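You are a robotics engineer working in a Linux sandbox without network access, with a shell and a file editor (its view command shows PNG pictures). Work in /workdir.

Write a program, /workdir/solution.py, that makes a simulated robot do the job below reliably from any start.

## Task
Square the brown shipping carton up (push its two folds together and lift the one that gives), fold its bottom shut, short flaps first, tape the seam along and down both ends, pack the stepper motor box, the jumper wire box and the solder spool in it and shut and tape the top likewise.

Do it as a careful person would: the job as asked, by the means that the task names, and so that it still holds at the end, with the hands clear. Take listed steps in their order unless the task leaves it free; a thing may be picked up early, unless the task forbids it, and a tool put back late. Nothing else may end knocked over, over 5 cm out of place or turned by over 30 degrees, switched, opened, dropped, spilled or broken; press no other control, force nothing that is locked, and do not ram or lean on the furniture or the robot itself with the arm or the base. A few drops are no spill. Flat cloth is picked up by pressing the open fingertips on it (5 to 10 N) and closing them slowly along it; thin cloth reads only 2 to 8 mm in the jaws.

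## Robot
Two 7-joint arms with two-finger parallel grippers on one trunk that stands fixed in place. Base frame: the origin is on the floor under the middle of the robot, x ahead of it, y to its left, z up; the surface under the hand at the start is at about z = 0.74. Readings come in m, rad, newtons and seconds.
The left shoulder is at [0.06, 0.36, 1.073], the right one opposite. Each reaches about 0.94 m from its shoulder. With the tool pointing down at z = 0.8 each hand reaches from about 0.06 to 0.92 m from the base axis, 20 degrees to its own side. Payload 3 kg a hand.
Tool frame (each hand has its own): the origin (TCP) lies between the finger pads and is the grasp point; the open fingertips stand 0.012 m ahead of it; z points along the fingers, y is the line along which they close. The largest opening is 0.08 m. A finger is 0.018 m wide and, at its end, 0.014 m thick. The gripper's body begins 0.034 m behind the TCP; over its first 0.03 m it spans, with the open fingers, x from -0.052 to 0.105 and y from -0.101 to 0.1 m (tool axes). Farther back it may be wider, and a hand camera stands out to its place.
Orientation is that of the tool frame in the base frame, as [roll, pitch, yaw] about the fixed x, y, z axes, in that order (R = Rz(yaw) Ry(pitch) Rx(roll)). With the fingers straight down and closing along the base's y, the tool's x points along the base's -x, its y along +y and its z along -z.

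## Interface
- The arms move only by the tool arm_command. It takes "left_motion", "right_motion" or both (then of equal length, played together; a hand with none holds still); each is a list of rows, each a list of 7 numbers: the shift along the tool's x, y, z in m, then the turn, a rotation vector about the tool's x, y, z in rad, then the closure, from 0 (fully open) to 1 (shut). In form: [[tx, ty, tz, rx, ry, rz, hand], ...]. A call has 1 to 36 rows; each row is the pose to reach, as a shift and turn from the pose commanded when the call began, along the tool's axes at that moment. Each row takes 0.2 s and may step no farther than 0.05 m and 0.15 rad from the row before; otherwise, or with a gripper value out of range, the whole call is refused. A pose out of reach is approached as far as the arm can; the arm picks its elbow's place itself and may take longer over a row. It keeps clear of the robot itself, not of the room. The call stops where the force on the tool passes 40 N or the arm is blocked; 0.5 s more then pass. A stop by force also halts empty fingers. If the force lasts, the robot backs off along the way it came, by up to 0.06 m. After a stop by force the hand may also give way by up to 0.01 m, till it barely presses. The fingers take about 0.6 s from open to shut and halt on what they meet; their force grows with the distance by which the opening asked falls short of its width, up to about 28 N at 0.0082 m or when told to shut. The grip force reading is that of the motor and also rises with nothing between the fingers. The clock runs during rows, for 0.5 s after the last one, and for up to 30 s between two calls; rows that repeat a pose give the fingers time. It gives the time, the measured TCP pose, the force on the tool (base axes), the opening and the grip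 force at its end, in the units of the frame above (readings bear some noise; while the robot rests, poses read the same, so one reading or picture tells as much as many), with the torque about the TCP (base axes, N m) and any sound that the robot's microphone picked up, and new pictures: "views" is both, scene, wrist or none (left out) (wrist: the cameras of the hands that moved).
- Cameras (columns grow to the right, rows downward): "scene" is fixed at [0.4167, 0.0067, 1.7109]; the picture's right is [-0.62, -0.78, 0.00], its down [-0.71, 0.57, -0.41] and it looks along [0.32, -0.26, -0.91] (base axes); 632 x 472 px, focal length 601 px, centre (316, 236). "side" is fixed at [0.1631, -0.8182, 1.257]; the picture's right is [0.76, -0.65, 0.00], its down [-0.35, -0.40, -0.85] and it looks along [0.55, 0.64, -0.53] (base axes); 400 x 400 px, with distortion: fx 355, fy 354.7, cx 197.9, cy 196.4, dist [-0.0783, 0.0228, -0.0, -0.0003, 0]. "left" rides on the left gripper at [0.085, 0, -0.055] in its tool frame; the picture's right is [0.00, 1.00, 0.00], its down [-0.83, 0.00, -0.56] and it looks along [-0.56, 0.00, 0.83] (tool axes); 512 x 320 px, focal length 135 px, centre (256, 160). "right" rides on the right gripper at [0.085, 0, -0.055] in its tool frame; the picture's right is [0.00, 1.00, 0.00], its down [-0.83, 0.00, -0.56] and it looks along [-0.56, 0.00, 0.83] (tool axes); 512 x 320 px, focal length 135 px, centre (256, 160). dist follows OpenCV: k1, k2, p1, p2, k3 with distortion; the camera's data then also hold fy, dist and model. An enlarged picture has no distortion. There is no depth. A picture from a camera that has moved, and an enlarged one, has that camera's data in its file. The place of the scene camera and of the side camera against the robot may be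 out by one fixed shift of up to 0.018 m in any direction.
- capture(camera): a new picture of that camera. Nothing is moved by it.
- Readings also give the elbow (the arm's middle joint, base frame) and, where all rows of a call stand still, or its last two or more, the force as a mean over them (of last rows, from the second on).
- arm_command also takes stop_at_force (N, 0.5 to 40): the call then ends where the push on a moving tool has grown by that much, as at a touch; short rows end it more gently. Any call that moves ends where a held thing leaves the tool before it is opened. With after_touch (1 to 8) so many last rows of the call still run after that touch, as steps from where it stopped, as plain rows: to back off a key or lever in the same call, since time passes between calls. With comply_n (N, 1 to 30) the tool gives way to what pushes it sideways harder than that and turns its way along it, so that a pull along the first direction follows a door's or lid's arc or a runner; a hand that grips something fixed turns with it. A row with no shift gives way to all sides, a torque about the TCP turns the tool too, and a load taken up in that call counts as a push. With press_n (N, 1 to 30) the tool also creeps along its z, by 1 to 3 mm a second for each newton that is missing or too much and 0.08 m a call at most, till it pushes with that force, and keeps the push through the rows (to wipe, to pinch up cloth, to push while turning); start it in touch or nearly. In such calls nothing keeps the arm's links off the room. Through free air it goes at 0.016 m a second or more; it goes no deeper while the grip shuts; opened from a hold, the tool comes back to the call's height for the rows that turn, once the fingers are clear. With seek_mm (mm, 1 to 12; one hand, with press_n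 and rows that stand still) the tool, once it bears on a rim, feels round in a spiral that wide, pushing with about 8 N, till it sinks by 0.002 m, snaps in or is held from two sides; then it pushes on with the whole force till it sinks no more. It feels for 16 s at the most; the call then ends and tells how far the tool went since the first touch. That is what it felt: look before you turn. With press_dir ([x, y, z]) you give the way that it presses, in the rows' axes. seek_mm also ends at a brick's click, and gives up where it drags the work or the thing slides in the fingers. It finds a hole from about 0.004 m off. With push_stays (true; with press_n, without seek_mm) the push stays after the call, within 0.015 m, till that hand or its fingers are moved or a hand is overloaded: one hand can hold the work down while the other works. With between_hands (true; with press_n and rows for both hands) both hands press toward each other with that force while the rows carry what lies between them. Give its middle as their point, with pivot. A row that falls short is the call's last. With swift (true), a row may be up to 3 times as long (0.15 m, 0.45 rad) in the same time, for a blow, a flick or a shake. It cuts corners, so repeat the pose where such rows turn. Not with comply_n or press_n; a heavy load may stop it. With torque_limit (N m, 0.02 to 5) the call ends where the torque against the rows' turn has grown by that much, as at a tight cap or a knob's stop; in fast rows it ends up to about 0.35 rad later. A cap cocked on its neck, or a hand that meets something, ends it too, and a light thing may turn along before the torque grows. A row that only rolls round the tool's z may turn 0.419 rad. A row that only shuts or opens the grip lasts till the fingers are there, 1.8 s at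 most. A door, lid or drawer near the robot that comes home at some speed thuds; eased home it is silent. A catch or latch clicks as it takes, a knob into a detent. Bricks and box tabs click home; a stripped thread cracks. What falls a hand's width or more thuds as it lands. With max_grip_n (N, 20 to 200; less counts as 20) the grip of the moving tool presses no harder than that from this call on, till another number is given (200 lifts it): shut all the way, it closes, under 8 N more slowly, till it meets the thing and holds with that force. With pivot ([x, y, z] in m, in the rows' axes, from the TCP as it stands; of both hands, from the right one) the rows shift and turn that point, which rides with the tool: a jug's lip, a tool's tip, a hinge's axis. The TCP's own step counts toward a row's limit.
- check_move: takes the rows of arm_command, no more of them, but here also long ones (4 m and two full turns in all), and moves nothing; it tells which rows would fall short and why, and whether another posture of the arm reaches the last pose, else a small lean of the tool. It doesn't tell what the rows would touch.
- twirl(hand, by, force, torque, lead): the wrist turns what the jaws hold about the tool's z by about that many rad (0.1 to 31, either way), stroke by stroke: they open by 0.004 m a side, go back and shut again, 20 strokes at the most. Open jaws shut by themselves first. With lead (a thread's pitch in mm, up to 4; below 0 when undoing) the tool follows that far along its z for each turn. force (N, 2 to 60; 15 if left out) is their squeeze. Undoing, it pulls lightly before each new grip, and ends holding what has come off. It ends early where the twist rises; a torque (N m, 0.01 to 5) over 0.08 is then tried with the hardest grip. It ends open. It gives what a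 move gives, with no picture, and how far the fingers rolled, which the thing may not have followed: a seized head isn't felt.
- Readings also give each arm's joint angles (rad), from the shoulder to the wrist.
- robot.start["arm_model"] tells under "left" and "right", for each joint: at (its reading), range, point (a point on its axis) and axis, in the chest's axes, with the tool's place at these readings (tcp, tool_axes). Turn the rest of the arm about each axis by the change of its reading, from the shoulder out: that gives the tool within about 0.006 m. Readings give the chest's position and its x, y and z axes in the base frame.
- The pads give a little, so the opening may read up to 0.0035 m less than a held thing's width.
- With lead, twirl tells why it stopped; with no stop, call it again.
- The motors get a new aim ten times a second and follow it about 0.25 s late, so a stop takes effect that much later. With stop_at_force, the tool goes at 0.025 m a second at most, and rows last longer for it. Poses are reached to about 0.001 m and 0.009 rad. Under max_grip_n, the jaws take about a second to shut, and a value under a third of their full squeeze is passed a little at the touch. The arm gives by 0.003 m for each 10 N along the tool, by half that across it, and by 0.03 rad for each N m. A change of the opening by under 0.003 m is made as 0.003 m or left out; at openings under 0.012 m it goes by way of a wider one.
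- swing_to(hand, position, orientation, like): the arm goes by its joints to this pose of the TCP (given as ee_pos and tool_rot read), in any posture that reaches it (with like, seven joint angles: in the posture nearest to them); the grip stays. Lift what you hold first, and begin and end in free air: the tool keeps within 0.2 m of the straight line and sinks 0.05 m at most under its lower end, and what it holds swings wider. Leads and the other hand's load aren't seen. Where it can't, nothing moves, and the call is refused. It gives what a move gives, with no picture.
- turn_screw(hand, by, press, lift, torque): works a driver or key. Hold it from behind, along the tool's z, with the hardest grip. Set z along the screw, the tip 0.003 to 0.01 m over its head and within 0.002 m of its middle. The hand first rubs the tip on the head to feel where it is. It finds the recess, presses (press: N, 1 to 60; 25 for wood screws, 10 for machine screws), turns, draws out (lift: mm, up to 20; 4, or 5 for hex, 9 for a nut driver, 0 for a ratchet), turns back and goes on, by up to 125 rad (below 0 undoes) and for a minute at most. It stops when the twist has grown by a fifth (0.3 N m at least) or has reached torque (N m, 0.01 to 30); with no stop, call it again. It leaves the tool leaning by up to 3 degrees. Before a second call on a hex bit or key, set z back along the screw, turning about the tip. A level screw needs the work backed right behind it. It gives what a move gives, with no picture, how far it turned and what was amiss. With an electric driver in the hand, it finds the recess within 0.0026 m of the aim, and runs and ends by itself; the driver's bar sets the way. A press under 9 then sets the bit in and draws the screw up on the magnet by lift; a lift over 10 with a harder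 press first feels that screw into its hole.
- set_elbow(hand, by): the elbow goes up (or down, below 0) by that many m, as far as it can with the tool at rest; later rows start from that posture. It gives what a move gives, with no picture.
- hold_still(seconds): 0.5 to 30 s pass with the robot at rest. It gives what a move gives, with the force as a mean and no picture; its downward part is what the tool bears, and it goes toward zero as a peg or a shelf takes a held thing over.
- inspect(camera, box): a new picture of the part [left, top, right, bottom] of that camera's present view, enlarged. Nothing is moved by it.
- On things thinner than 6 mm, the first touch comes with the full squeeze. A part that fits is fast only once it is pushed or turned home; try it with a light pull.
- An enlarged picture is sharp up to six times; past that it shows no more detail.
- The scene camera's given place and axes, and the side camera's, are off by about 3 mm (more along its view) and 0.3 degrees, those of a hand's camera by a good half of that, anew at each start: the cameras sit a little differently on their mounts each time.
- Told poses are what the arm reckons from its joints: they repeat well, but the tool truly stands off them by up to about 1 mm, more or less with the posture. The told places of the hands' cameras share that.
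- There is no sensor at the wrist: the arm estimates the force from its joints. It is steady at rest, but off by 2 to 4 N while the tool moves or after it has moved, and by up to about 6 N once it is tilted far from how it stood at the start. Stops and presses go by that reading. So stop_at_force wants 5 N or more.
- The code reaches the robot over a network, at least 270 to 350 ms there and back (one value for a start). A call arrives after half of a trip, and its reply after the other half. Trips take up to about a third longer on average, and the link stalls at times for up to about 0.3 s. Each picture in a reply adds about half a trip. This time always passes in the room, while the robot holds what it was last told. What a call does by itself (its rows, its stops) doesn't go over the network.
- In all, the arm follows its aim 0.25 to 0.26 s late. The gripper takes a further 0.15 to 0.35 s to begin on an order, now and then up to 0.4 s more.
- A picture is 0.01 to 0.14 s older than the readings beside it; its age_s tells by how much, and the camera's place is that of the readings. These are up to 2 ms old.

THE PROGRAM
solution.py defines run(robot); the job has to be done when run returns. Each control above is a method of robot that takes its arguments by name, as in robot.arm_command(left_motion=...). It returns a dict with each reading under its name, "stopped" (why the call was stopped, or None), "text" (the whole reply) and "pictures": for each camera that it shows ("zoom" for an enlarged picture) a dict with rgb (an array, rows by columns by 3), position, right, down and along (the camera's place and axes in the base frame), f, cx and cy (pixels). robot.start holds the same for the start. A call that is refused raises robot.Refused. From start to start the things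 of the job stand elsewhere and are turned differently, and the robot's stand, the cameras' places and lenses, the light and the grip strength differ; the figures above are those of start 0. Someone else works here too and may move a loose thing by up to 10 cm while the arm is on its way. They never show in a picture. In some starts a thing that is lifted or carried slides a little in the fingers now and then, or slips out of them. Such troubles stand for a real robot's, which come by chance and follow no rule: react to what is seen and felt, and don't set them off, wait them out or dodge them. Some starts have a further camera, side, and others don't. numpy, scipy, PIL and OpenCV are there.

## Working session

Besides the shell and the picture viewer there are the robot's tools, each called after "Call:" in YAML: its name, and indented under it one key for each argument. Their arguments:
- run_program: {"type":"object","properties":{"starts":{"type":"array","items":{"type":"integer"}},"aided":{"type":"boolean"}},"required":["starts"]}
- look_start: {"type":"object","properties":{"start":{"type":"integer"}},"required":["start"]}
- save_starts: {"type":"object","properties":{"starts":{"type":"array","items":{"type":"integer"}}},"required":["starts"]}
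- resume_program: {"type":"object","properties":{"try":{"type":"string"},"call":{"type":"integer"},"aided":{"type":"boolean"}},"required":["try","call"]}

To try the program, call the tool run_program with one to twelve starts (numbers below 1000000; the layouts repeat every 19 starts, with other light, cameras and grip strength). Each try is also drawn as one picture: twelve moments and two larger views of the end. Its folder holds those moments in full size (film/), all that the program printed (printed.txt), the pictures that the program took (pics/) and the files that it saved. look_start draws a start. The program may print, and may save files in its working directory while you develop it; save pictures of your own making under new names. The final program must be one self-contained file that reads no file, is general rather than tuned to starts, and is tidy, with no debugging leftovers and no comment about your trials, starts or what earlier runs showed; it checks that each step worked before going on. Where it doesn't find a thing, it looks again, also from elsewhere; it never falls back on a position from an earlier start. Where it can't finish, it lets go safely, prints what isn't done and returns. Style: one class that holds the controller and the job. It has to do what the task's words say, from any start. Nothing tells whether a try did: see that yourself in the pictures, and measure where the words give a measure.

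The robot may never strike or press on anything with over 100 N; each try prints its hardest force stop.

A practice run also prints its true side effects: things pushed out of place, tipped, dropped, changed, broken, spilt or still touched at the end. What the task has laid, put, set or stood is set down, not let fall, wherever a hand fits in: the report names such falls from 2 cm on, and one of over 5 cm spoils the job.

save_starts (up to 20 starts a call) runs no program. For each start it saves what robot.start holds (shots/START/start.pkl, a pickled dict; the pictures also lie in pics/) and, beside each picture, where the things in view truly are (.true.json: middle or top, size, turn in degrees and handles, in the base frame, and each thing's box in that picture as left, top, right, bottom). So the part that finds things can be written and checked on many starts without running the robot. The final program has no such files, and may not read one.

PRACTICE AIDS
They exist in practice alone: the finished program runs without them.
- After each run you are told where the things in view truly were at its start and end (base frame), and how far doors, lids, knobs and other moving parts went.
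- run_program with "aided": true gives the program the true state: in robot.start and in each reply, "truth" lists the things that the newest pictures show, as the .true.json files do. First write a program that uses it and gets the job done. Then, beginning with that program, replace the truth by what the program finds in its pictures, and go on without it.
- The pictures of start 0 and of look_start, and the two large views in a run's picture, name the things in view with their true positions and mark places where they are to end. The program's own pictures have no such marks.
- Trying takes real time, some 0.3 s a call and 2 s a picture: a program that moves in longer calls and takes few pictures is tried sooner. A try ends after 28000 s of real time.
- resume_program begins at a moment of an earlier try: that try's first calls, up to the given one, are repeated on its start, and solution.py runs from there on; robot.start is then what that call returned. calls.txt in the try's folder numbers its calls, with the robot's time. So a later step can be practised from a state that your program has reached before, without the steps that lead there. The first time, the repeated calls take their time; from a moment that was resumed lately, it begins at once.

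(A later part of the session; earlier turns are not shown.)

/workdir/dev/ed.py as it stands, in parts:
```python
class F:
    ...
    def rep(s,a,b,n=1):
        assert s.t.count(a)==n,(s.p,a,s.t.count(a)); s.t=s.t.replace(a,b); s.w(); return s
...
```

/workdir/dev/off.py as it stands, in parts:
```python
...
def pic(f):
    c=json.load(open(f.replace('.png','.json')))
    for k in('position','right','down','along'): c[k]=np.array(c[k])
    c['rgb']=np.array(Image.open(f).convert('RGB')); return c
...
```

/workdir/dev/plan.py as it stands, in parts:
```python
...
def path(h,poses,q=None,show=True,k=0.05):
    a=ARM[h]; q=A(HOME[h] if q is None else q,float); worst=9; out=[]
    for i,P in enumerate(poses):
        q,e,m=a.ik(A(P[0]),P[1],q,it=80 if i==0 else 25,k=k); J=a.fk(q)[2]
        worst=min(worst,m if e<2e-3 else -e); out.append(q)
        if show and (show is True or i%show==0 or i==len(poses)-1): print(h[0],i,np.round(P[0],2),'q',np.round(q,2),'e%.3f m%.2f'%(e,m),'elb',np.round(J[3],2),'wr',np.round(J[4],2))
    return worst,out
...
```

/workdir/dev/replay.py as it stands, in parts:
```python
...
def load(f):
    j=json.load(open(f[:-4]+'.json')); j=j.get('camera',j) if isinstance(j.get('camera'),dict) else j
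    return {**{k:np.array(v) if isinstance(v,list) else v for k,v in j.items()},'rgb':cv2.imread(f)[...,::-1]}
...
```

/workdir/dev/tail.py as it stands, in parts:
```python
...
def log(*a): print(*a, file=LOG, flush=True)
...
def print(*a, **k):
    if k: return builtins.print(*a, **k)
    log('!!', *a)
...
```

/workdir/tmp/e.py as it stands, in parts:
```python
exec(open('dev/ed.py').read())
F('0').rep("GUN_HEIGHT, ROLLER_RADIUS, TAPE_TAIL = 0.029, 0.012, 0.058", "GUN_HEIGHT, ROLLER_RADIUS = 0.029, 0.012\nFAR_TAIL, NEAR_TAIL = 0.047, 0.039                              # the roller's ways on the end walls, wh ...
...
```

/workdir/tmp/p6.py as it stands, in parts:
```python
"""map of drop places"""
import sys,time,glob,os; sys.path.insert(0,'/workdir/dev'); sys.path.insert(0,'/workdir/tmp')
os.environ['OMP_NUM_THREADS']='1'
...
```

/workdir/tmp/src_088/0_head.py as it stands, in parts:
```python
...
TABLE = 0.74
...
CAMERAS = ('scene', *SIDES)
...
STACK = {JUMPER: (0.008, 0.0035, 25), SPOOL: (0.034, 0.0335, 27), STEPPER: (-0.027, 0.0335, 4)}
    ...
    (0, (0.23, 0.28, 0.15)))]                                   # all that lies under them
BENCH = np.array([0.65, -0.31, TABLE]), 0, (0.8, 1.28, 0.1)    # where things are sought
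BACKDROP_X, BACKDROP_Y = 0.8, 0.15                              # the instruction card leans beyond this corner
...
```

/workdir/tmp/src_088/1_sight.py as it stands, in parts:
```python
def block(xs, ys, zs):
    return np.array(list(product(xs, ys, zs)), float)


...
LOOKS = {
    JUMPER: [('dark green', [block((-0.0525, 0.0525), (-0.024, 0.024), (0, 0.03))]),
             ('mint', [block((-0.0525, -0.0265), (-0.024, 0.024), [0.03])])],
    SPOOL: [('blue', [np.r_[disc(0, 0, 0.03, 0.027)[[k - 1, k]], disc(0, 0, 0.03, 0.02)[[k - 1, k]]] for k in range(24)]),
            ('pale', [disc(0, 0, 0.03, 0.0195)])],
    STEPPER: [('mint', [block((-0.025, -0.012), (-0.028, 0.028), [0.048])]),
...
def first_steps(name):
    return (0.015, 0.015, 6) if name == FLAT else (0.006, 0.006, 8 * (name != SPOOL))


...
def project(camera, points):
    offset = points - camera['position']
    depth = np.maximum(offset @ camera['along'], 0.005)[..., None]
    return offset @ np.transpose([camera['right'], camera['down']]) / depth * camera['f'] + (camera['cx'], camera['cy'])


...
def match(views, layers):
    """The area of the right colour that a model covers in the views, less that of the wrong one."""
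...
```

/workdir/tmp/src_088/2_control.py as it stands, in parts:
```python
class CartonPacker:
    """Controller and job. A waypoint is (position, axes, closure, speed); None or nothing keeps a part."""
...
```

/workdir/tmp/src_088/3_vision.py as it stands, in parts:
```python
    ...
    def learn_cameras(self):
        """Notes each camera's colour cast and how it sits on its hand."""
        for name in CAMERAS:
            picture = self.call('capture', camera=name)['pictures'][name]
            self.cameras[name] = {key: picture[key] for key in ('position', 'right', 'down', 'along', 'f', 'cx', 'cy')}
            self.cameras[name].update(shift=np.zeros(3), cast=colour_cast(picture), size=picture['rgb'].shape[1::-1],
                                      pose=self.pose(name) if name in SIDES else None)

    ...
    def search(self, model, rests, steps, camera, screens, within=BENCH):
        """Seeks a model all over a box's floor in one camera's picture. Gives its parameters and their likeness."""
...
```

```bash
cd /workdir; python3 - <<'P'
import cv2,numpy as np
ims=[cv2.imread(f'runs/089_start73/m{n:03d}.jpg') for n in (20,25,54,66,76)]
cv2.imwrite('tmp/m.png',np.vstack([cv2.resize(i,(800,250)) for i in ims]))
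P
grep -a "slide_item\|reach_in" runs/089_start58/log.txt runs/089_start59/log.txt | cut -c1-130 | head -20
```

```text
runs/089_start58/log.txt:#29 t45 reach_in |l e[0,0,0] F[1,3,1] |r e[0,0,0] F[-2,1,-1]
runs/089_start58/log.txt:#50 t83 reach_in |l e[0,0,0] F[-1,-1,0] |r e[0,0,0] F[-2,1,-2]
runs/089_start58/log.txt:#71 t114 reach_in |l e[0,0,0] F[0,1,1] |r e[0,0,0] F[-1,1,-1]
runs/089_start58/log.txt:#73 t118 slide_item |l e[0,0,0] F[-1,1,1] stopped in row 13 (left hand): the force on the tool passed its
runs/089_start58/log.txt:#87 t138 reach_in |l e[0,0,1] F[1,2,1] |r e[0,-1,0] F[-1,-1,-2]
runs/089_start58/log.txt:#89 t142 slide_item |l e[0,0,0] F[0,0,3] stopped in row 12 (left hand): the force on the tool passed its 
runs/089_start58/log.txt:#103 t163 reach_in |l e[0,0,1] F[-1,-1,0] |r e[0,0,0] F[-1,1,-2]
runs/089_start58/log.txt:#105 t170 slide_item |l e[1,1,-1] F[0,-1,2]
runs/089_start58/log.txt:#118 t188 reach_in |l e[0,0,0] F[0,-1,1] |r e[0,-1,0] F[-2,2,-1]
runs/089_start58/log.txt:#368 t631 reach_in |l e[0,0,-1] F[0,1,2] |r e[0,1,0] F[-2,-1,-2]
runs/089_start58/log.txt:#390 t670 reach_in |l e[1,0,0] F[0,0,1] |r e[0,0,0] F[-1,0,-2]
runs/089_start58/log.txt:#410 t706 reach_in |l e[0,0,0] F[0,1,1] |r e[0,0,0] F[-1,2,-1]
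runs/089_start59/log.txt:#29 t41 reach_in |l e[0,-1,1] F[2,0,0] |r e[-1,0,0] F[0,2,-1]
runs/089_start59/log.txt:#50 t82 reach_in |l e[0,0,0] F[0,0,-1] |r e[0,0,0] F[0,1,-1]
runs/089_start59/log.txt:#71 t117 reach_in |l e[1,-2,1] F[0,-2,3] |r e[0,0,0] F[-1,1,-2]
runs/089_start59/log.txt:#73 t121 slide_item |l e[0,0,0] F[0,-1,0] stopped in row 11 (left hand): the force on the tool passed its
runs/089_start59/log.txt:#87 t141 reach_in |l e[0,-1,0] F[1,-2,-1] |r e[0,0,0] F[0,2,-1]
runs/089_start59/log.txt:#89 t148 slide_item |l e[0,0,-1] F[-2,-1,1]
runs/089_start59/log.txt:#102 t168 reach_in |l e[0,0,0] F[1,1,1] |r e[0,0,0] F[1,0,-2]
runs/089_start59/log.txt:#333 t574 reach_in |l e[1,0,0] F[0,1,0] |r e[0,0,0] F[0,0,-1]
```

View /workdir/tmp/m.png

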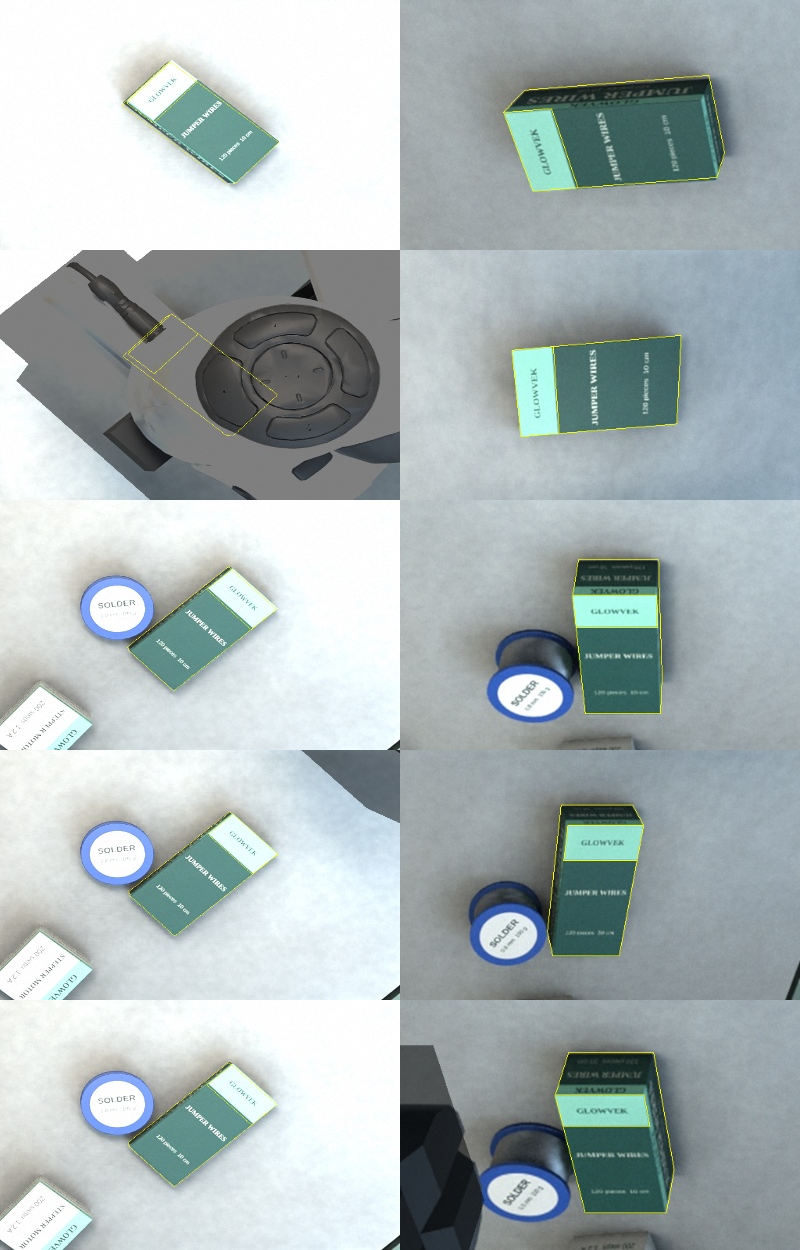

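```bash
cd /workdir; grep -a "^   s[0-9]" runs/089_start73/log.txt | head -20; ls runs/089_start73/pics | head -50 | tr '\n' ' '; python3 - <<'P'
import cv2,numpy as np,glob
ims=[cv2.resize(cv2.imread(f'runs/089_start73/m{n:03d}.jpg'),(800,250)) for n in (18,32)]
fs=[sorted(glob.glob(f'runs/089_start73/pics/{n:03d}_*'))[0] for n in (29,30)]
print(fs)
fs=[f for n in (29,30) for f in glob.glob(f'runs/089_start73/pics/{n:03d}_*') if f.endswith(('png','jpg'))]
ims.append(np.hstack([cv2.resize(cv2.imread(f),(400,300)) for f in fs]))
cv2.imwrite('tmp/m.png',np.vstack(ims))
P
```

```text
   s8 scene q98 (0.684,-0.233,101) flat car err(-9,1,0.1)
   s9 left q98 (0.698,-0.237,100) flat car err(4,-3,0.1)
   s10 right q98 (0.699,-0.236,101) flat car err(5,-1,0.5)
   s15 scene q67 (0.255,0.186,-4) jumper w err(-293,67,-98.0)
   s16 left q67 (0.550,0.123,95) jumper w err(2,4,1.3)
   s22 scene q55 (0.277,-0.220,92) jumper w err(-271,-339,-1.7)
   s23 left q80 (0.549,0.123,94) jumper w err(1,4,0.2)
   s29 scene q23 (0.275,0.180,0) solder s err(-538,33,0.0)
   s30 left q51 (0.280,0.274,40) solder s err(-533,127,0.0)
   s34 scene q32 (0.927,0.186,275) stepper  err(2,6,-0.6)
   s35 left q58 (0.933,0.184,272) stepper  err(8,4,-4.4)
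   s56 scene q70 (0.254,0.185,-2) jumper w err(-526,-15,-2.5)
   s57 left q94 (0.783,0.203,-2) jumper w err(3,3,-2.3)
   s63 scene q55 (0.274,-0.223,280) jumper w err(-506,-423,-79.8)
   s64 left q86 (0.783,0.204,-1) jumper w err(3,4,-0.8)
   s73 scene q55 (0.274,-0.220,281) jumper w err(-506,-420,-79.5)
   s74 left q85 (0.784,0.201,-2) jumper w err(4,1,-1.6)
000_left.json 000_left.png 000_right.json 000_right.png 000_scene.json 000_scene.png 000_side.json 000_side.png 004_scene.json 004_scene.png 005_left.json 005_left.png 006_right.json 006_right.png 008_scene.json 008_scene.png 009_left.json 009_left.png 010_right.json 010_right.png 011_zoom.json 011_zoom.png 012_zoom.json 012_zoom.png 013_zoom.json 013_zoom.png 015_scene.json 015_scene.png 016_left.json 016_left.png 017_zoom.json 017_zoom.png 018_zoom.json 018_zoom.png 019_zoom.json 019_zoom.png 020_zoom.json 020_zoom.png 023_scene.json 023_scene.png 024_left.json 024_left.png 025_zoom.json 025_zoom.png 026_zoom.json 026_zoom.png 031_scene.json 031_scene.png 032_left.json 032_left.png Traceback (most recent call last):
  File "<stdin>", line 3, in <module>
IndexError: list index out of range
```

View /workdir/tmp/m.png

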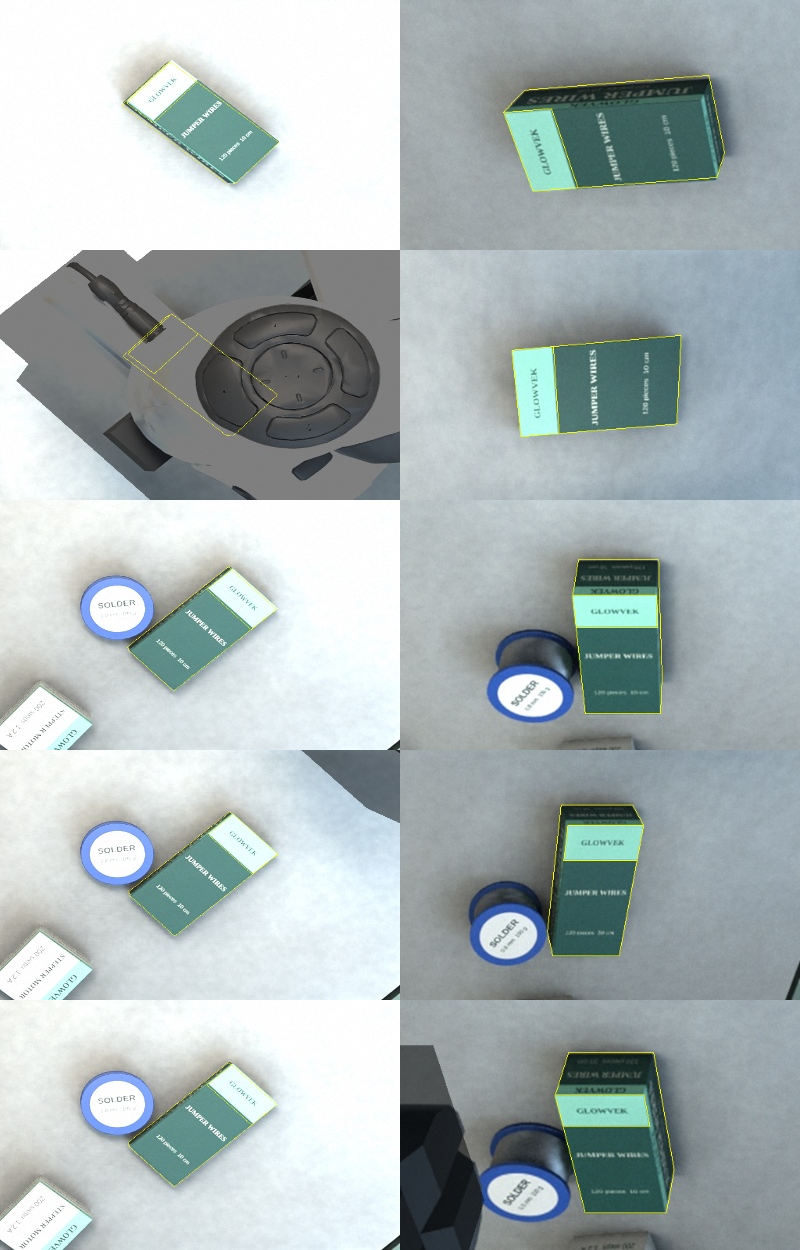

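```bash
cd /workdir; python3 - <<'P'
import cv2,numpy as np,glob
ims=[cv2.resize(cv2.imread(f'runs/089_start73/m{n:03d}.jpg'),(1120,250)) for n in (32,)]
ims.append(np.hstack([cv2.resize(cv2.imread('runs/089_start73/pics/'+f),(560,400)) for f in ('031_scene.png','032_left.png')]))
cv2.imwrite('tmp/m.png',np.vstack(ims))
P
ls tmp dev shots | head -150 | tr '\n' ' '
```

```text
(no output)
```

View /workdir/tmp/m.png

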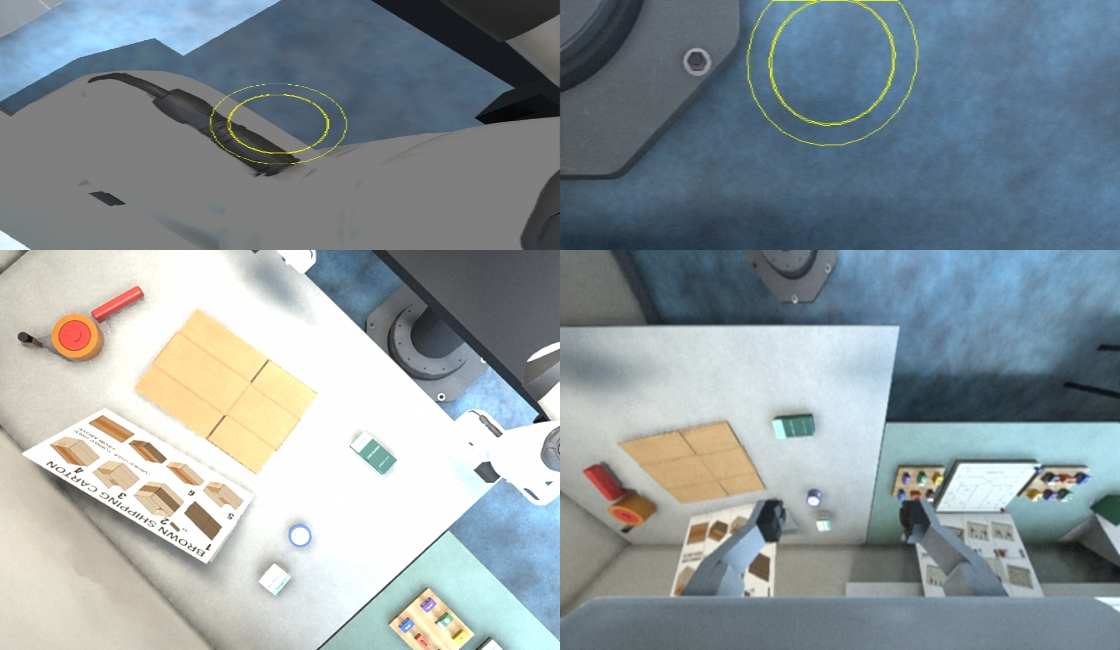

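Call:
save_starts:
  starts: [200,201,202,203,204,205,206,207,208,209,210,211,212,213,214,215,216,217,218,219]

```text
shots/200: start.pkl, pics/000_scene.true.json, pics/000_right.true.json, pics/000_left.true.json, pics/000_side.true.json
shots/201: start.pkl, pics/000_scene.true.json, pics/000_right.true.json, pics/000_left.true.json, pics/000_side.true.json
shots/202: start.pkl, pics/000_scene.true.json, pics/000_right.true.json, pics/000_left.true.json, pics/000_side.true.json
shots/203: start.pkl, pics/000_scene.true.json, pics/000_right.true.json, pics/000_left.true.json, pics/000_side.true.json
shots/204: start.pkl, pics/000_scene.true.json, pics/000_right.true.json, pics/000_left.true.json, pics/000_side.true.json
shots/205: start.pkl, pics/000_scene.true.json, pics/000_right.true.json, pics/000_left.true.json, pics/000_side.true.json
shots/206: start.pkl, pics/000_scene.true.json, pics/000_right.true.json, pics/000_left.true.json, pics/000_side.true.json
shots/207: start.pkl, pics/000_scene.true.json, pics/000_right.true.json, pics/000_left.true.json, pics/000_side.true.json
shots/208: start.pkl, pics/000_scene.true.json, pics/000_right.true.json, pics/000_left.true.json, pics/000_side.true.json
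shots/209: start.pkl, pics/000_scene.true.json, pics/000_right.true.json, pics/000_left.true.json, pics/000_side.true.json
shots/210: start.pkl, pics/000_scene.true.json, pics/000_right.true.json, pics/000_left.true.json, pics/000_side.true.json
shots/211: start.pkl, pics/000_scene.true.json, pics/000_right.true.json, pics/000_left.true.json, pics/000_side.true.json
shots/212: start.pkl, pics/000_scene.true.json, pics/000_right.true.json, pics/000_left.true.json, pics/000_side.true.json
shots/213: start.pkl, pics/000_scene.true.json, pics/000_right.true.json, pics/000_left.true.json, pics/000_side.true.json
shots/214: start.pkl, pics/000_scene.true.json, pics/000_right.true.json, pics/000_left.true.json, pics/000_side.true.json
shots/215: start.pkl, pics/000_scene.true.json, pics/000_right.true.json, pics/000_left.true.json, pics/000_side.true.json
shots/216: start.pkl, pics/000_scene.true.json, pics/000_right.true.json, pics/000_left.true.json, pics/000_side.true.json
shots/217: start.pkl, pics/000_scene.true.json, pics/000_right.true.json, pics/000_left.true.json, pics/000_side.true.json
shots/218: start.pkl, pics/000_scene.true.json, pics/000_right.true.json, pics/000_left.true.json, pics/000_side.true.json
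shots/219: start.pkl, pics/000_scene.true.json, pics/000_right.true.json, pics/000_left.true.json, pics/000_side.true.json
```

```bash
cd /workdir; cat dev/off.py; cat dev/replay.py; ls shots/0 shots/0/pics; nproc; df -h . | tail -1
```

```text
"""offline helpers: views from saved pictures"""
import pickle,json,glob,sys,numpy as np,cv2
from PIL import Image
exec(''.join(open(f).read() for f in sorted(glob.glob('/workdir/src/[01]_*.py'))))
def pic(f):
    c=json.load(open(f.replace('.png','.json')))
    for k in('position','right','down','along'): c[k]=np.array(c[k])
    c['rgb']=np.array(Image.open(f).convert('RGB')); return c
def state(r,n): return pickle.loads(pickle.load(open(f'/workdir/runs/{r}/states.pkl','rb'))[n])
"""offline re-measurement of logged measures"""
import glob,re,pickle,json,sys,cv2,numpy as np
src=''.join(open(f).read() for f in sorted(glob.glob('/workdir/src/[0-9]_*.py'))); exec(src)
def load(f):
    j=json.load(open(f[:-4]+'.json')); j=j.get('camera',j) if isinstance(j.get('camera'),dict) else j
    return {**{k:np.array(v) if isinstance(v,list) else v for k,v in j.items()},'rgb':cv2.imread(f)[...,::-1]}
def cases(pattern,what):
    for d in sorted(glob.glob(f'/workdir/runs/{pattern}')):
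        fs=[f for f in sorted(glob.glob(d+'/pics/*.png'),key=lambda f:int(f.split('/')[-1].split('_')[0])) if not f.split('/')[-1].startswith('000')]
        pc=[int(c[0]) for c in (l.split() for l in open(d+'/calls.txt') if l[0].isdigit()) if c[3] in('inspect','capture')]
        if not fs: continue
        pc=pc[len(pc)-len(fs):]; st=pickle.load(open(d+'/states.pkl','rb'))
        for l in open(d+'/log.txt',errors='ignore'):
            m=re.match(r'\s+m(\d+) (\w+) (\w+) q(\d+) \(([^)]*)\) d\d+ (.*?) +err\(([^)]*)\)',l)
            if not m or not m[6].startswith(what): continue
            n=int(m[1]); cams=[{'s':'scene','l':'left','r':'right'}[c] for c in m[3]]
            found=np.array(eval(m[5]+',')); err=np.array(eval(m[7])); truth=found.copy(); truth[:3]-=err*[.001,.001,1]
            b=CartonPacker.__new__(CartonPacker); b.__dict__.update(pickle.loads(st[n])); r={}
            for h in SIDES:
                p,a=b.aim[h]; r[h+'_ee_pos']=p; r[h+'_tool_rot']=Rotation.from_matrix(a).as_euler('xyz'); r[h+'_finger_gap']=OPENING*(1-b.closure[h])
                r[h+'_elbow']=np.array([.1,.33*SIDES[h],1.39])
            b.reading=r
            try: pics={c:fs[pc.index(n-len(cams)+1+i)] for i,c in enumerate(cams)}
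            except ValueError: continue
            def call(control,camera,pics=pics,**k): return {'pictures':{'zoom':load(pics[camera])}}
            b.call=call
            yield dict(run=d.split('/')[-1],n=n,who=m[2],cams=cams,q=int(m[4]),found=found,err=err,truth=truth,b=b)
shots/0:
pics
start.pkl

shots/0/pics:
000_left.json
000_left.png
000_left.true.json
000_right.json
000_right.png
000_right.true.json
000_scene.json
000_scene.png
000_scene.true.json
000_side.json
000_side.png
000_side.true.json
2
/dev/vda        252G  6.2G   76G   8% /
```

Call:
save_starts:
  starts: [220,221,222,223,224,225,226,227,228,229,230,231,232,233,234,235,236,237,238,239]

```text
shots/220: start.pkl, pics/000_scene.true.json, pics/000_right.true.json, pics/000_left.true.json, pics/000_side.true.json
shots/221: start.pkl, pics/000_scene.true.json, pics/000_right.true.json, pics/000_left.true.json, pics/000_side.true.json
shots/222: start.pkl, pics/000_scene.true.json, pics/000_right.true.json, pics/000_left.true.json, pics/000_side.true.json
shots/223: start.pkl, pics/000_scene.true.json, pics/000_right.true.json, pics/000_left.true.json, pics/000_side.true.json
shots/224: start.pkl, pics/000_scene.true.json, pics/000_right.true.json, pics/000_left.true.json, pics/000_side.true.json
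shots/225: start.pkl, pics/000_scene.true.json, pics/000_right.true.json, pics/000_left.true.json, pics/000_side.true.json
shots/226: start.pkl, pics/000_scene.true.json, pics/000_right.true.json, pics/000_left.true.json, pics/000_side.true.json
shots/227: start.pkl, pics/000_scene.true.json, pics/000_right.true.json, pics/000_left.true.json, pics/000_side.true.json
shots/228: start.pkl, pics/000_scene.true.json, pics/000_right.true.json, pics/000_left.true.json, pics/000_side.true.json
shots/229: start.pkl, pics/000_scene.true.json, pics/000_right.true.json, pics/000_left.true.json, pics/000_side.true.json
shots/230: start.pkl, pics/000_scene.true.json, pics/000_right.true.json, pics/000_left.true.json, pics/000_side.true.json
shots/231: start.pkl, pics/000_scene.true.json, pics/000_right.true.json, pics/000_left.true.json, pics/000_side.true.json
shots/232: start.pkl, pics/000_scene.true.json, pics/000_right.true.json, pics/000_left.true.json, pics/000_side.true.json
shots/233: start.pkl, pics/000_scene.true.json, pics/000_right.true.json, pics/000_left.true.json, pics/000_side.true.json
shots/234: start.pkl, pics/000_scene.true.json, pics/000_right.true.json, pics/000_left.true.json, pics/000_side.true.json
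shots/235: start.pkl, pics/000_scene.true.json, pics/000_right.true.json, pics/000_left.true.json, pics/000_side.true.json
shots/236: start.pkl, pics/000_scene.true.json, pics/000_right.true.json, pics/000_left.true.json, pics/000_side.true.json
shots/237: start.pkl, pics/000_scene.true.json, pics/000_right.true.json, pics/000_left.true.json, pics/000_side.true.json
shots/238: start.pkl, pics/000_scene.true.json, pics/000_right.true.json, pics/000_left.true.json, pics/000_side.true.json
shots/239: start.pkl, pics/000_scene.true.json, pics/000_right.true.json, pics/000_left.true.json, pics/000_side.true.json
```

Call:
save_starts:
  starts: [240,241,242,243,244,245,246,247,248,249,250,251,252,253,254,255,256,257,258,259]

```text
shots/240: start.pkl, pics/000_scene.true.json, pics/000_right.true.json, pics/000_left.true.json, pics/000_side.true.json
shots/241: start.pkl, pics/000_scene.true.json, pics/000_right.true.json, pics/000_left.true.json, pics/000_side.true.json
shots/242: start.pkl, pics/000_scene.true.json, pics/000_right.true.json, pics/000_left.true.json, pics/000_side.true.json
shots/243: start.pkl, pics/000_scene.true.json, pics/000_right.true.json, pics/000_left.true.json, pics/000_side.true.json
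shots/244: start.pkl, pics/000_scene.true.json, pics/000_right.true.json, pics/000_left.true.json, pics/000_side.true.json
shots/245: start.pkl, pics/000_scene.true.json, pics/000_right.true.json, pics/000_left.true.json, pics/000_side.true.json
shots/246: start.pkl, pics/000_scene.true.json, pics/000_right.true.json, pics/000_left.true.json, pics/000_side.true.json
shots/247: start.pkl, pics/000_scene.true.json, pics/000_right.true.json, pics/000_left.true.json, pics/000_side.true.json
shots/248: start.pkl, pics/000_scene.true.json, pics/000_right.true.json, pics/000_left.true.json, pics/000_side.true.json
shots/249: start.pkl, pics/000_scene.true.json, pics/000_right.true.json, pics/000_left.true.json, pics/000_side.true.json
shots/250: start.pkl, pics/000_scene.true.json, pics/000_right.true.json, pics/000_left.true.json, pics/000_side.true.json
shots/251: start.pkl, pics/000_scene.true.json, pics/000_right.true.json, pics/000_left.true.json, pics/000_side.true.json
shots/252: start.pkl, pics/000_scene.true.json, pics/000_right.true.json, pics/000_left.true.json, pics/000_side.true.json
shots/253: start.pkl, pics/000_scene.true.json, pics/000_right.true.json, pics/000_left.true.json, pics/000_side.true.json
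shots/254: start.pkl, pics/000_scene.true.json, pics/000_right.true.json, pics/000_left.true.json, pics/000_side.true.json
shots/255: start.pkl, pics/000_scene.true.json, pics/000_right.true.json, pics/000_left.true.json, pics/000_side.true.json
shots/256: start.pkl, pics/000_scene.true.json, pics/000_right.true.json, pics/000_left.true.json, pics/000_side.true.json
shots/257: start.pkl, pics/000_scene.true.json, pics/000_right.true.json, pics/000_left.true.json, pics/000_side.true.json
shots/258: start.pkl, pics/000_scene.true.json, pics/000_right.true.json, pics/000_left.true.json, pics/000_side.true.json
shots/259: start.pkl, pics/000_scene.true.json, pics/000_right.true.json, pics/000_left.true.json, pics/000_side.true.json
```

```bash
cd /workdir; cat > tmp/v0.py <<'P'
import glob,cv2,numpy as np,sys
fs=[f for f in glob.glob('/workdir/shots/*/pics/000_scene.png')]+[f for f in glob.glob('/workdir/runs/0[789]*/pics/000_scene.png')]
seen={}
for f in fs:
    s=int(f.split('/')[3].split('start')[-1].split('_')[0]); seen.setdefault(s,f)
rows=[]
for s,f in seen.items():
    r=[s]
    for c in('scene','left','right'):
        im=cv2.imread(f.replace('scene',c)); r+= [np.mean(im.max(axis=2)>247), np.median(im)]
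    rows.append(r)
rows=np.array(rows); print(len(rows))
np.set_printoptions(precision=2,suppress=True,linewidth=150)
for k in (1,3,5): print(rows[np.argsort(-rows[:,k])[:6]][:,[0,k,k+1]].tolist().__repr__()[:0], np.round(rows[np.argsort(-rows[:,k])[:10]][:,[0,k]],2).tolist()); print('dark',rows[np.argsort(rows[:,k+1])[:6]][:,[0,k+1]].tolist())
o=np.argsort(-rows[:,1]); ss=[int(x) for x in np.r_[rows[o[:8],0],rows[np.argsort(rows[:,2])[:4],0]]]
ims=[cv2.putText(cv2.resize(cv2.imread(seen[s]),(300,224)),str(s),(5,20),0,.6,(0,0,255),2) for s in ss]
cv2.imwrite('/workdir/tmp/m.png',np.vstack([np.hstack(ims[i:i+4]) for i in (0,4,8)]))
P
python3 tmp/v0.py
```

```text
123
 [[73.0, 0.42], [9.0, 0.1], [239.0, 0.1], [21.0, 0.09], [34.0, 0.08], [11.0, 0.08], [4.0, 0.08], [49.0, 0.08], [6.0, 0.07], [30.0, 0.07]]
dark [[29.0, 85.0], [41.0, 91.0], [241.0, 95.0], [60.0, 97.0], [21.0, 97.0], [40.0, 98.0]]
 [[249.0, 0.18], [44.0, 0.16], [30.0, 0.07], [6.0, 0.06], [203.0, 0.04], [236.0, 0.04], [34.0, 0.04], [59.0, 0.03], [255.0, 0.03], [231.0, 0.03]]
dark [[212.0, 82.0], [38.0, 86.0], [228.0, 92.0], [27.0, 92.0], [202.0, 94.0], [29.0, 98.0]]
 [[49.0, 0.06], [236.0, 0.06], [44.0, 0.04], [35.0, 0.04], [233.0, 0.03], [34.0, 0.03], [56.0, 0.02], [53.0, 0.01], [227.0, 0.01], [46.0, 0.01]]
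dark [[9.0, 96.0], [207.0, 101.0], [228.0, 102.0], [247.0, 103.0], [45.0, 104.0], [22.0, 106.0]]
```

View /workdir/tmp/m.png

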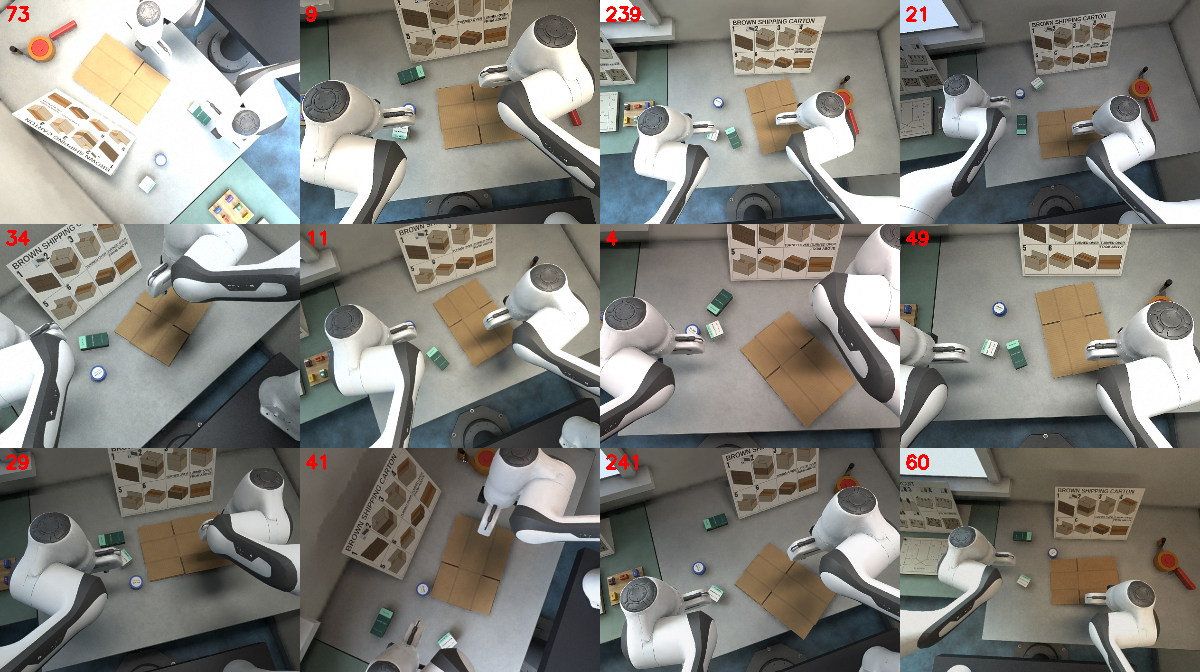

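```bash
cd /workdir; cat > tmp/v1.py <<'P'
import sys; sys.path.insert(0,'/workdir/dev')
from off import *
ims=[]
for s in range(19):
    p=pic(f'/workdir/shots/{s}/pics/000_left.png')
    xs=np.arange(0.1,0.7,0.004); ys=np.arange(0.5,-0.1,-0.004)
    g=np.array([[(x,y,TABLE) for y in ys] for x in xs[::-1]])
    px=np.float32(project(p,g)); im=cv2.remap(p['rgb'][...,::-1],px,None,cv2.INTER_LINEAR)
    im=np.ascontiguousarray(im)
    for x in (0.25,0.33): cv2.line(im,(0,int((0.7-x)/.004)),(150,int((0.7-x)/.004)),(0,0,255),1)
    for y in (0.33,0.25): cv2.line(im,(int((0.5-y)/.004),0),(int((0.5-y)/.004),150),(0,0,255),1)
    ims.append(cv2.putText(cv2.resize(im,(200,200)),str(s),(5,20),0,.6,(0,255,255),2))
ims.append(ims[0]*0)
cv2.imwrite('/workdir/tmp/m.png',np.vstack([np.hstack(ims[i:i+5]) for i in range(0,20,5)]))
P
python3 tmp/v1.py
```

```text
(no output)
```

View /workdir/tmp/m.png

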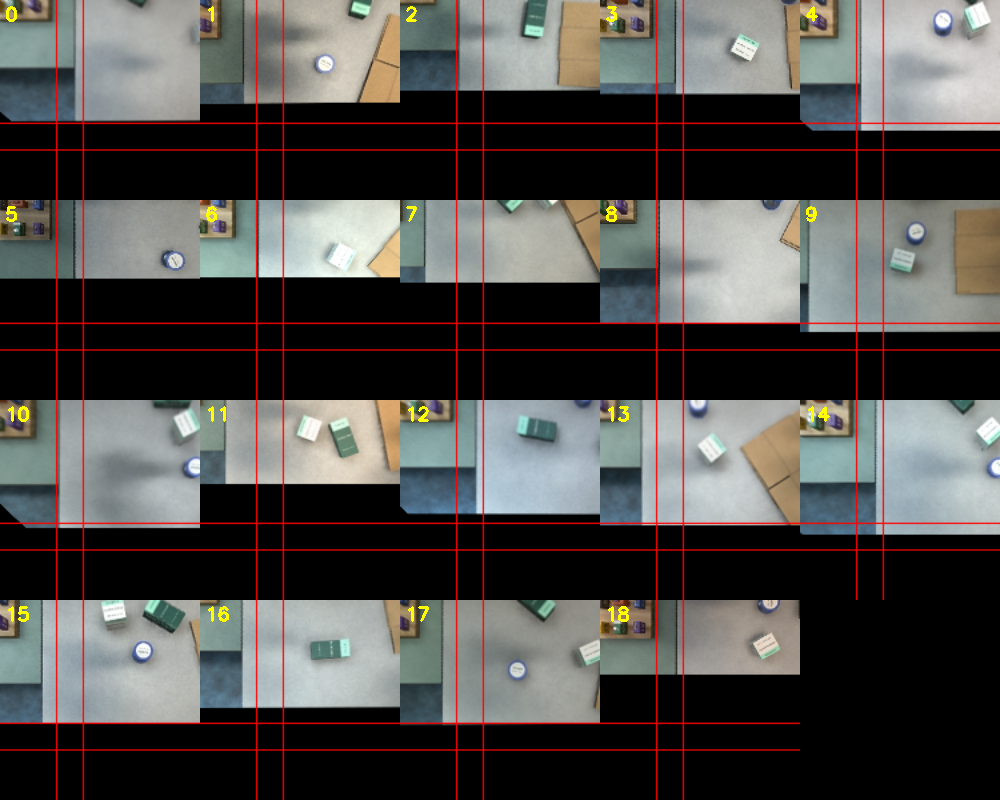

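```bash
cd /workdir; python3 - <<'P'
import sys; sys.path.insert(0,'dev')
from ed import F
print(open('dev/ed.py').read())
f=F('0'); f.rep("BENCH = np.array([0.65, -0.31, TABLE]), 0, (0.8, 1.28, 0.1)    # where things are sought","BENCH = np.array([0.68, -0.31, TABLE]), 0, (0.72, 1.28, 0.1)    # where things are sought")
P
grep -n "^BENCH" src/0_head.py
cat > tmp/v2.py <<'P'
import glob,pickle,json,sys,numpy as np
exec(''.join(open(f).read() for f in sorted(glob.glob('/workdir/src/[0-9]_*.py'))))
from multiprocessing import Pool
class R:
    def __init__(s,d): s.start=pickle.load(open(d+'/start.pkl','rb'))
    def capture(s,camera): return dict(s.start,text='')
def one(d):
    b=CartonPacker(R(d)); b.learn_cameras(); out=[]
    T={t['name']:t for c in CAMERAS for t in (lambda j:j if isinstance(j,list) else j.get('things',j.get('truth')))(json.load(open(f'{d}/pics/000_{c}.true.json')))}
    for name in STACK:
        if name not in T: continue
        c=np.array(T[name].get('centre',T[name].get('middle')))
        m=partial(placed,LOOKS[name])
        for cam in ('scene','left'):
            f,q=b.search(m,[()],first_steps(name),cam,())
            ok=f is not None and np.linalg.norm(f[:2]-c[:2])<0.04
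            hide=[c*[1,1,0]+block((-.06,.06),(-.06,.06),(TABLE,TABLE+.05))]
            g,p=b.search(m,[()],first_steps(name),cam,hide)
            out.append((d.split('/')[-1],name[:2],cam,q if ok else 0,p,None if g is None else np.round(g[:2],2).tolist()))
    return out
if __name__=='__main__':
    cv2.setNumThreads(1)
    res=sum(Pool(2).map(one,sorted(glob.glob('/workdir/shots/*'))),[]); pickle.dump(res,open('/workdir/tmp/v2.pkl','wb'))
    for n in('ju','so','st'):
        for cam in('scene','left'):
            r=[x for x in res if x[1]==n and x[2]==cam]
            print(n,cam,'true pct',np.round(np.percentile([x[3] for x in r if x[3]>0],[5,25,50,75]),2),'missed',sum(x[3]==0 for x in r),'/',len(r),'false',[(x[0],round(x[4],2),x[5]) for x in sorted(r,key=lambda x:-x[4])[:5]])
P
time python3 tmp/v2.py
```

```text
class F:
    def __init__(s,n):
        import glob; s.p=glob.glob(f'/workdir/src/{n}*.py')[0]; s.t=open(s.p).read()
    def rep(s,a,b,n=1):
        assert s.t.count(a)==n,(s.p,a,s.t.count(a)); s.t=s.t.replace(a,b); s.w(); return s
    def cut(s,a,b,new):
        i=s.t.index(a); j=s.t.index(b,i) if b else len(s.t); s.t=s.t[:i]+new+s.t[j:]; s.w(); return s
    def w(s): open(s.p,'w').write(s.t)

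59:BENCH = np.array([0.68, -0.31, TABLE]), 0, (0.72, 1.28, 0.1)    # where things are sought
ju scene true pct [0.91 0.94 0.95 0.96] missed 14 / 80 false [('0', np.float64(0.86), [0.81, 0.31]), ('227', np.float64(0.82), [0.75, 0.31]), ('242', np.float64(0.73), [0.35, 0.31]), ('240', np.float64(0.68), [0.71, 0.31]), ('19', np.float64(0.61), [0.85, 0.35])]
ju left true pct [0.8  0.87 0.89 0.91] missed 4 / 80 false [('258', np.float64(0.69), [0.32, -0.06]), ('249', np.float64(0.69), [0.32, -0.08]), ('212', np.float64(0.6), [0.42, 0.34]), ('221', np.float64(0.56), [0.37, 0.41]), ('228', np.float64(0.38), [0.61, -0.14])]
so scene true pct [0.66 0.72 0.75 0.78] missed 7 / 80 false [('244', np.float64(0.48), [0.27, 0.21]), ('220', np.float64(0.48), [0.26, 0.15]), ('0', 0, None), ('1', 0, None), ('10', 0, None)]
so left true pct [0.49 0.59 0.67 0.74] missed 2 / 80 false [('240', np.float64(0.47), [0.25, 0.36]), ('19', np.float64(0.46), [0.33, 0.34]), ('0', np.float64(0.42), [0.36, 0.32]), ('212', np.float64(0.41), [0.41, 0.35]), ('208', np.float64(0.41), [0.45, 0.34])]
st scene true pct [0.78 0.84 0.88 0.9 ] missed 17 / 80 false [('0', np.float64(0.68), [0.78, 0.3]), ('227', np.float64(0.67), [0.73, 0.3]), ('219', np.float64(0.62), [0.69, 0.04]), ('15', np.float64(0.62), [0.66, 0.06]), ('4', np.float64(0.62), [0.68, -0.0])]
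st left true pct [0.66 0.74 0.8  0.84] missed 7 / 80 false [('203', np.float64(0.7), [0.84, 0.11]), ('223', np.float64(0.68), [0.87, 0.29]), ('202', np.float64(0.67), [0.92, 0.29]), ('252', np.float64(0.64), [0.79, -0.12]), ('220', np.float64(0.63), [0.62, 0.11])]
real	1m39.205s
user	2m59.753s
sys	0m9.659s
```

```bash
cd /workdir; cat > tmp/v3.py <<'P'
import glob,re,collections,numpy as np
D=collections.defaultdict(list)
for f in glob.glob('/workdir/runs/0[78][0-9]_*/log.txt'):
    if int(f.split('/')[3][:3])<74: continue
    for l in open(f,errors='ignore'):
        m=re.match(r'\s+m(\d+) meas (\w+) q(\d+) \(([^)]*)\) d(\d+) (.*?) +err~?\(([^)]*)\)',l)
        if m:
            e=eval(m[7]); D[m[6],m[2],np.hypot(*e[:2])<25].append((int(m[3]),f.split('/')[3],m[1]))
for k in sorted(D):
    v=sorted(D[k]); q=[x[0] for x in v]
    print(k,len(q),np.percentile(q,[1,5,25,50]).round() if k[2] else '', v[:4] if k[2] else v[::-1][:5])
P
python3 tmp/v3.py | sed "s/np.True_/T/; s/np.False_/F/; s/'//g; s/_start/s/g"
```

```text
(flat car, lr, T) 357 [91. 95. 96. 97.] [(90, 079s29, 12), (90, 079s29, 57), (90, 079s29, 75), (90, 084s48, 39)]
(jumper w, l, F) 3  [(0, 084s42, 35), (0, 081s54, 58), (0, 080s46, 35)]
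(jumper w, l, T) 293 [88. 90. 93. 94.] [(88, 074s27, 14), (88, 080s41, 35), (88, 080s46, 17), (88, 080s46, 39)]
(jumper w, sl, F) 5  [(59, 089s73, 61), (58, 089s73, 18), (54, 089s73, 82), (0, 089s73, 69), (0, 074s26, 265)]
(jumper w, sl, T) 134 [58. 65. 83. 88.] [(58, 089s73, 76), (58, 089s73, 78), (58, 089s73, 80), (59, 089s73, 54)]
(lying_ca, slr, T) 102 [87. 90. 94. 94.] [(86, 080s51, 110), (87, 080s51, 107), (89, 074s22, 134), (89, 080s52, 127)]
(solder s, l, F) 3  [(19, 080s46, 66), (0, 080s43, 59), (0, 079s23, 56)]
(solder s, l, T) 293 [70. 72. 80. 83.] [(70, 074s12, 104), (70, 074s24, 105), (70, 074s24, 57), (70, 074s24, 75)]
(solder s, sl, F) 6  [(47, 089s73, 32), (0, 084s51, 354), (0, 084s49, 389), (0, 084s49, 366), (0, 084s33, 346)]
(solder s, sl, T) 206 [56. 59. 64. 71.] [(55, 074s14, 289), (55, 081s57, 297), (56, 089s33, 23), (57, 074s14, 319)]
(standing, slr, F) 5  [(60, 080s51, 185), (60, 080s45, 281), (59, 080s51, 146), (56, 080s51, 220), (49, 080s51, 240)]
(standing, slr, T) 1155 [80. 86. 90. 93.] [(54, 080s51, 213), (62, 080s51, 227), (63, 080s51, 230), (66, 080s51, 149)]
(stepper, l, F) 8  [(49, 084s34, 94), (49, 084s34, 84), (49, 081s53, 109), (49, 080s40, 81), (48, 081s53, 84)]
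(stepper, l, T) 316 [ 0.  6. 84. 89.] [(0, 074s21, 20), (0, 074s21, 44), (0, 074s21, 47), (0, 074s21, 71)]
(stepper, sl, F) 1  [(0, 081s53, 384)]
(stepper, sl, T) 270 [66. 68. 78. 83.] [(38, 089s66, 102), (65, 074s14, 321), (66, 074s25, 409), (66, 089s34, 28)]
(tape gun, r, T) 138 [87. 88. 89. 89.] [(87, 079s29, 215), (87, 079s38, 215), (87, 080s52, 459), (88, 074s1, 224)]
(tape gun, sr, F) 12  [(0, 084s54, 237), (0, 084s32, 422), (0, 081s55, 464), (0, 081s55, 240), (0, 081s51, 251)]
(tape gun, sr, T) 90 [54. 66. 80. 83.] [(51, 084s42, 566), (54, 084s42, 488), (62, 080s52, 475), (63, 074s19, 690)]
```

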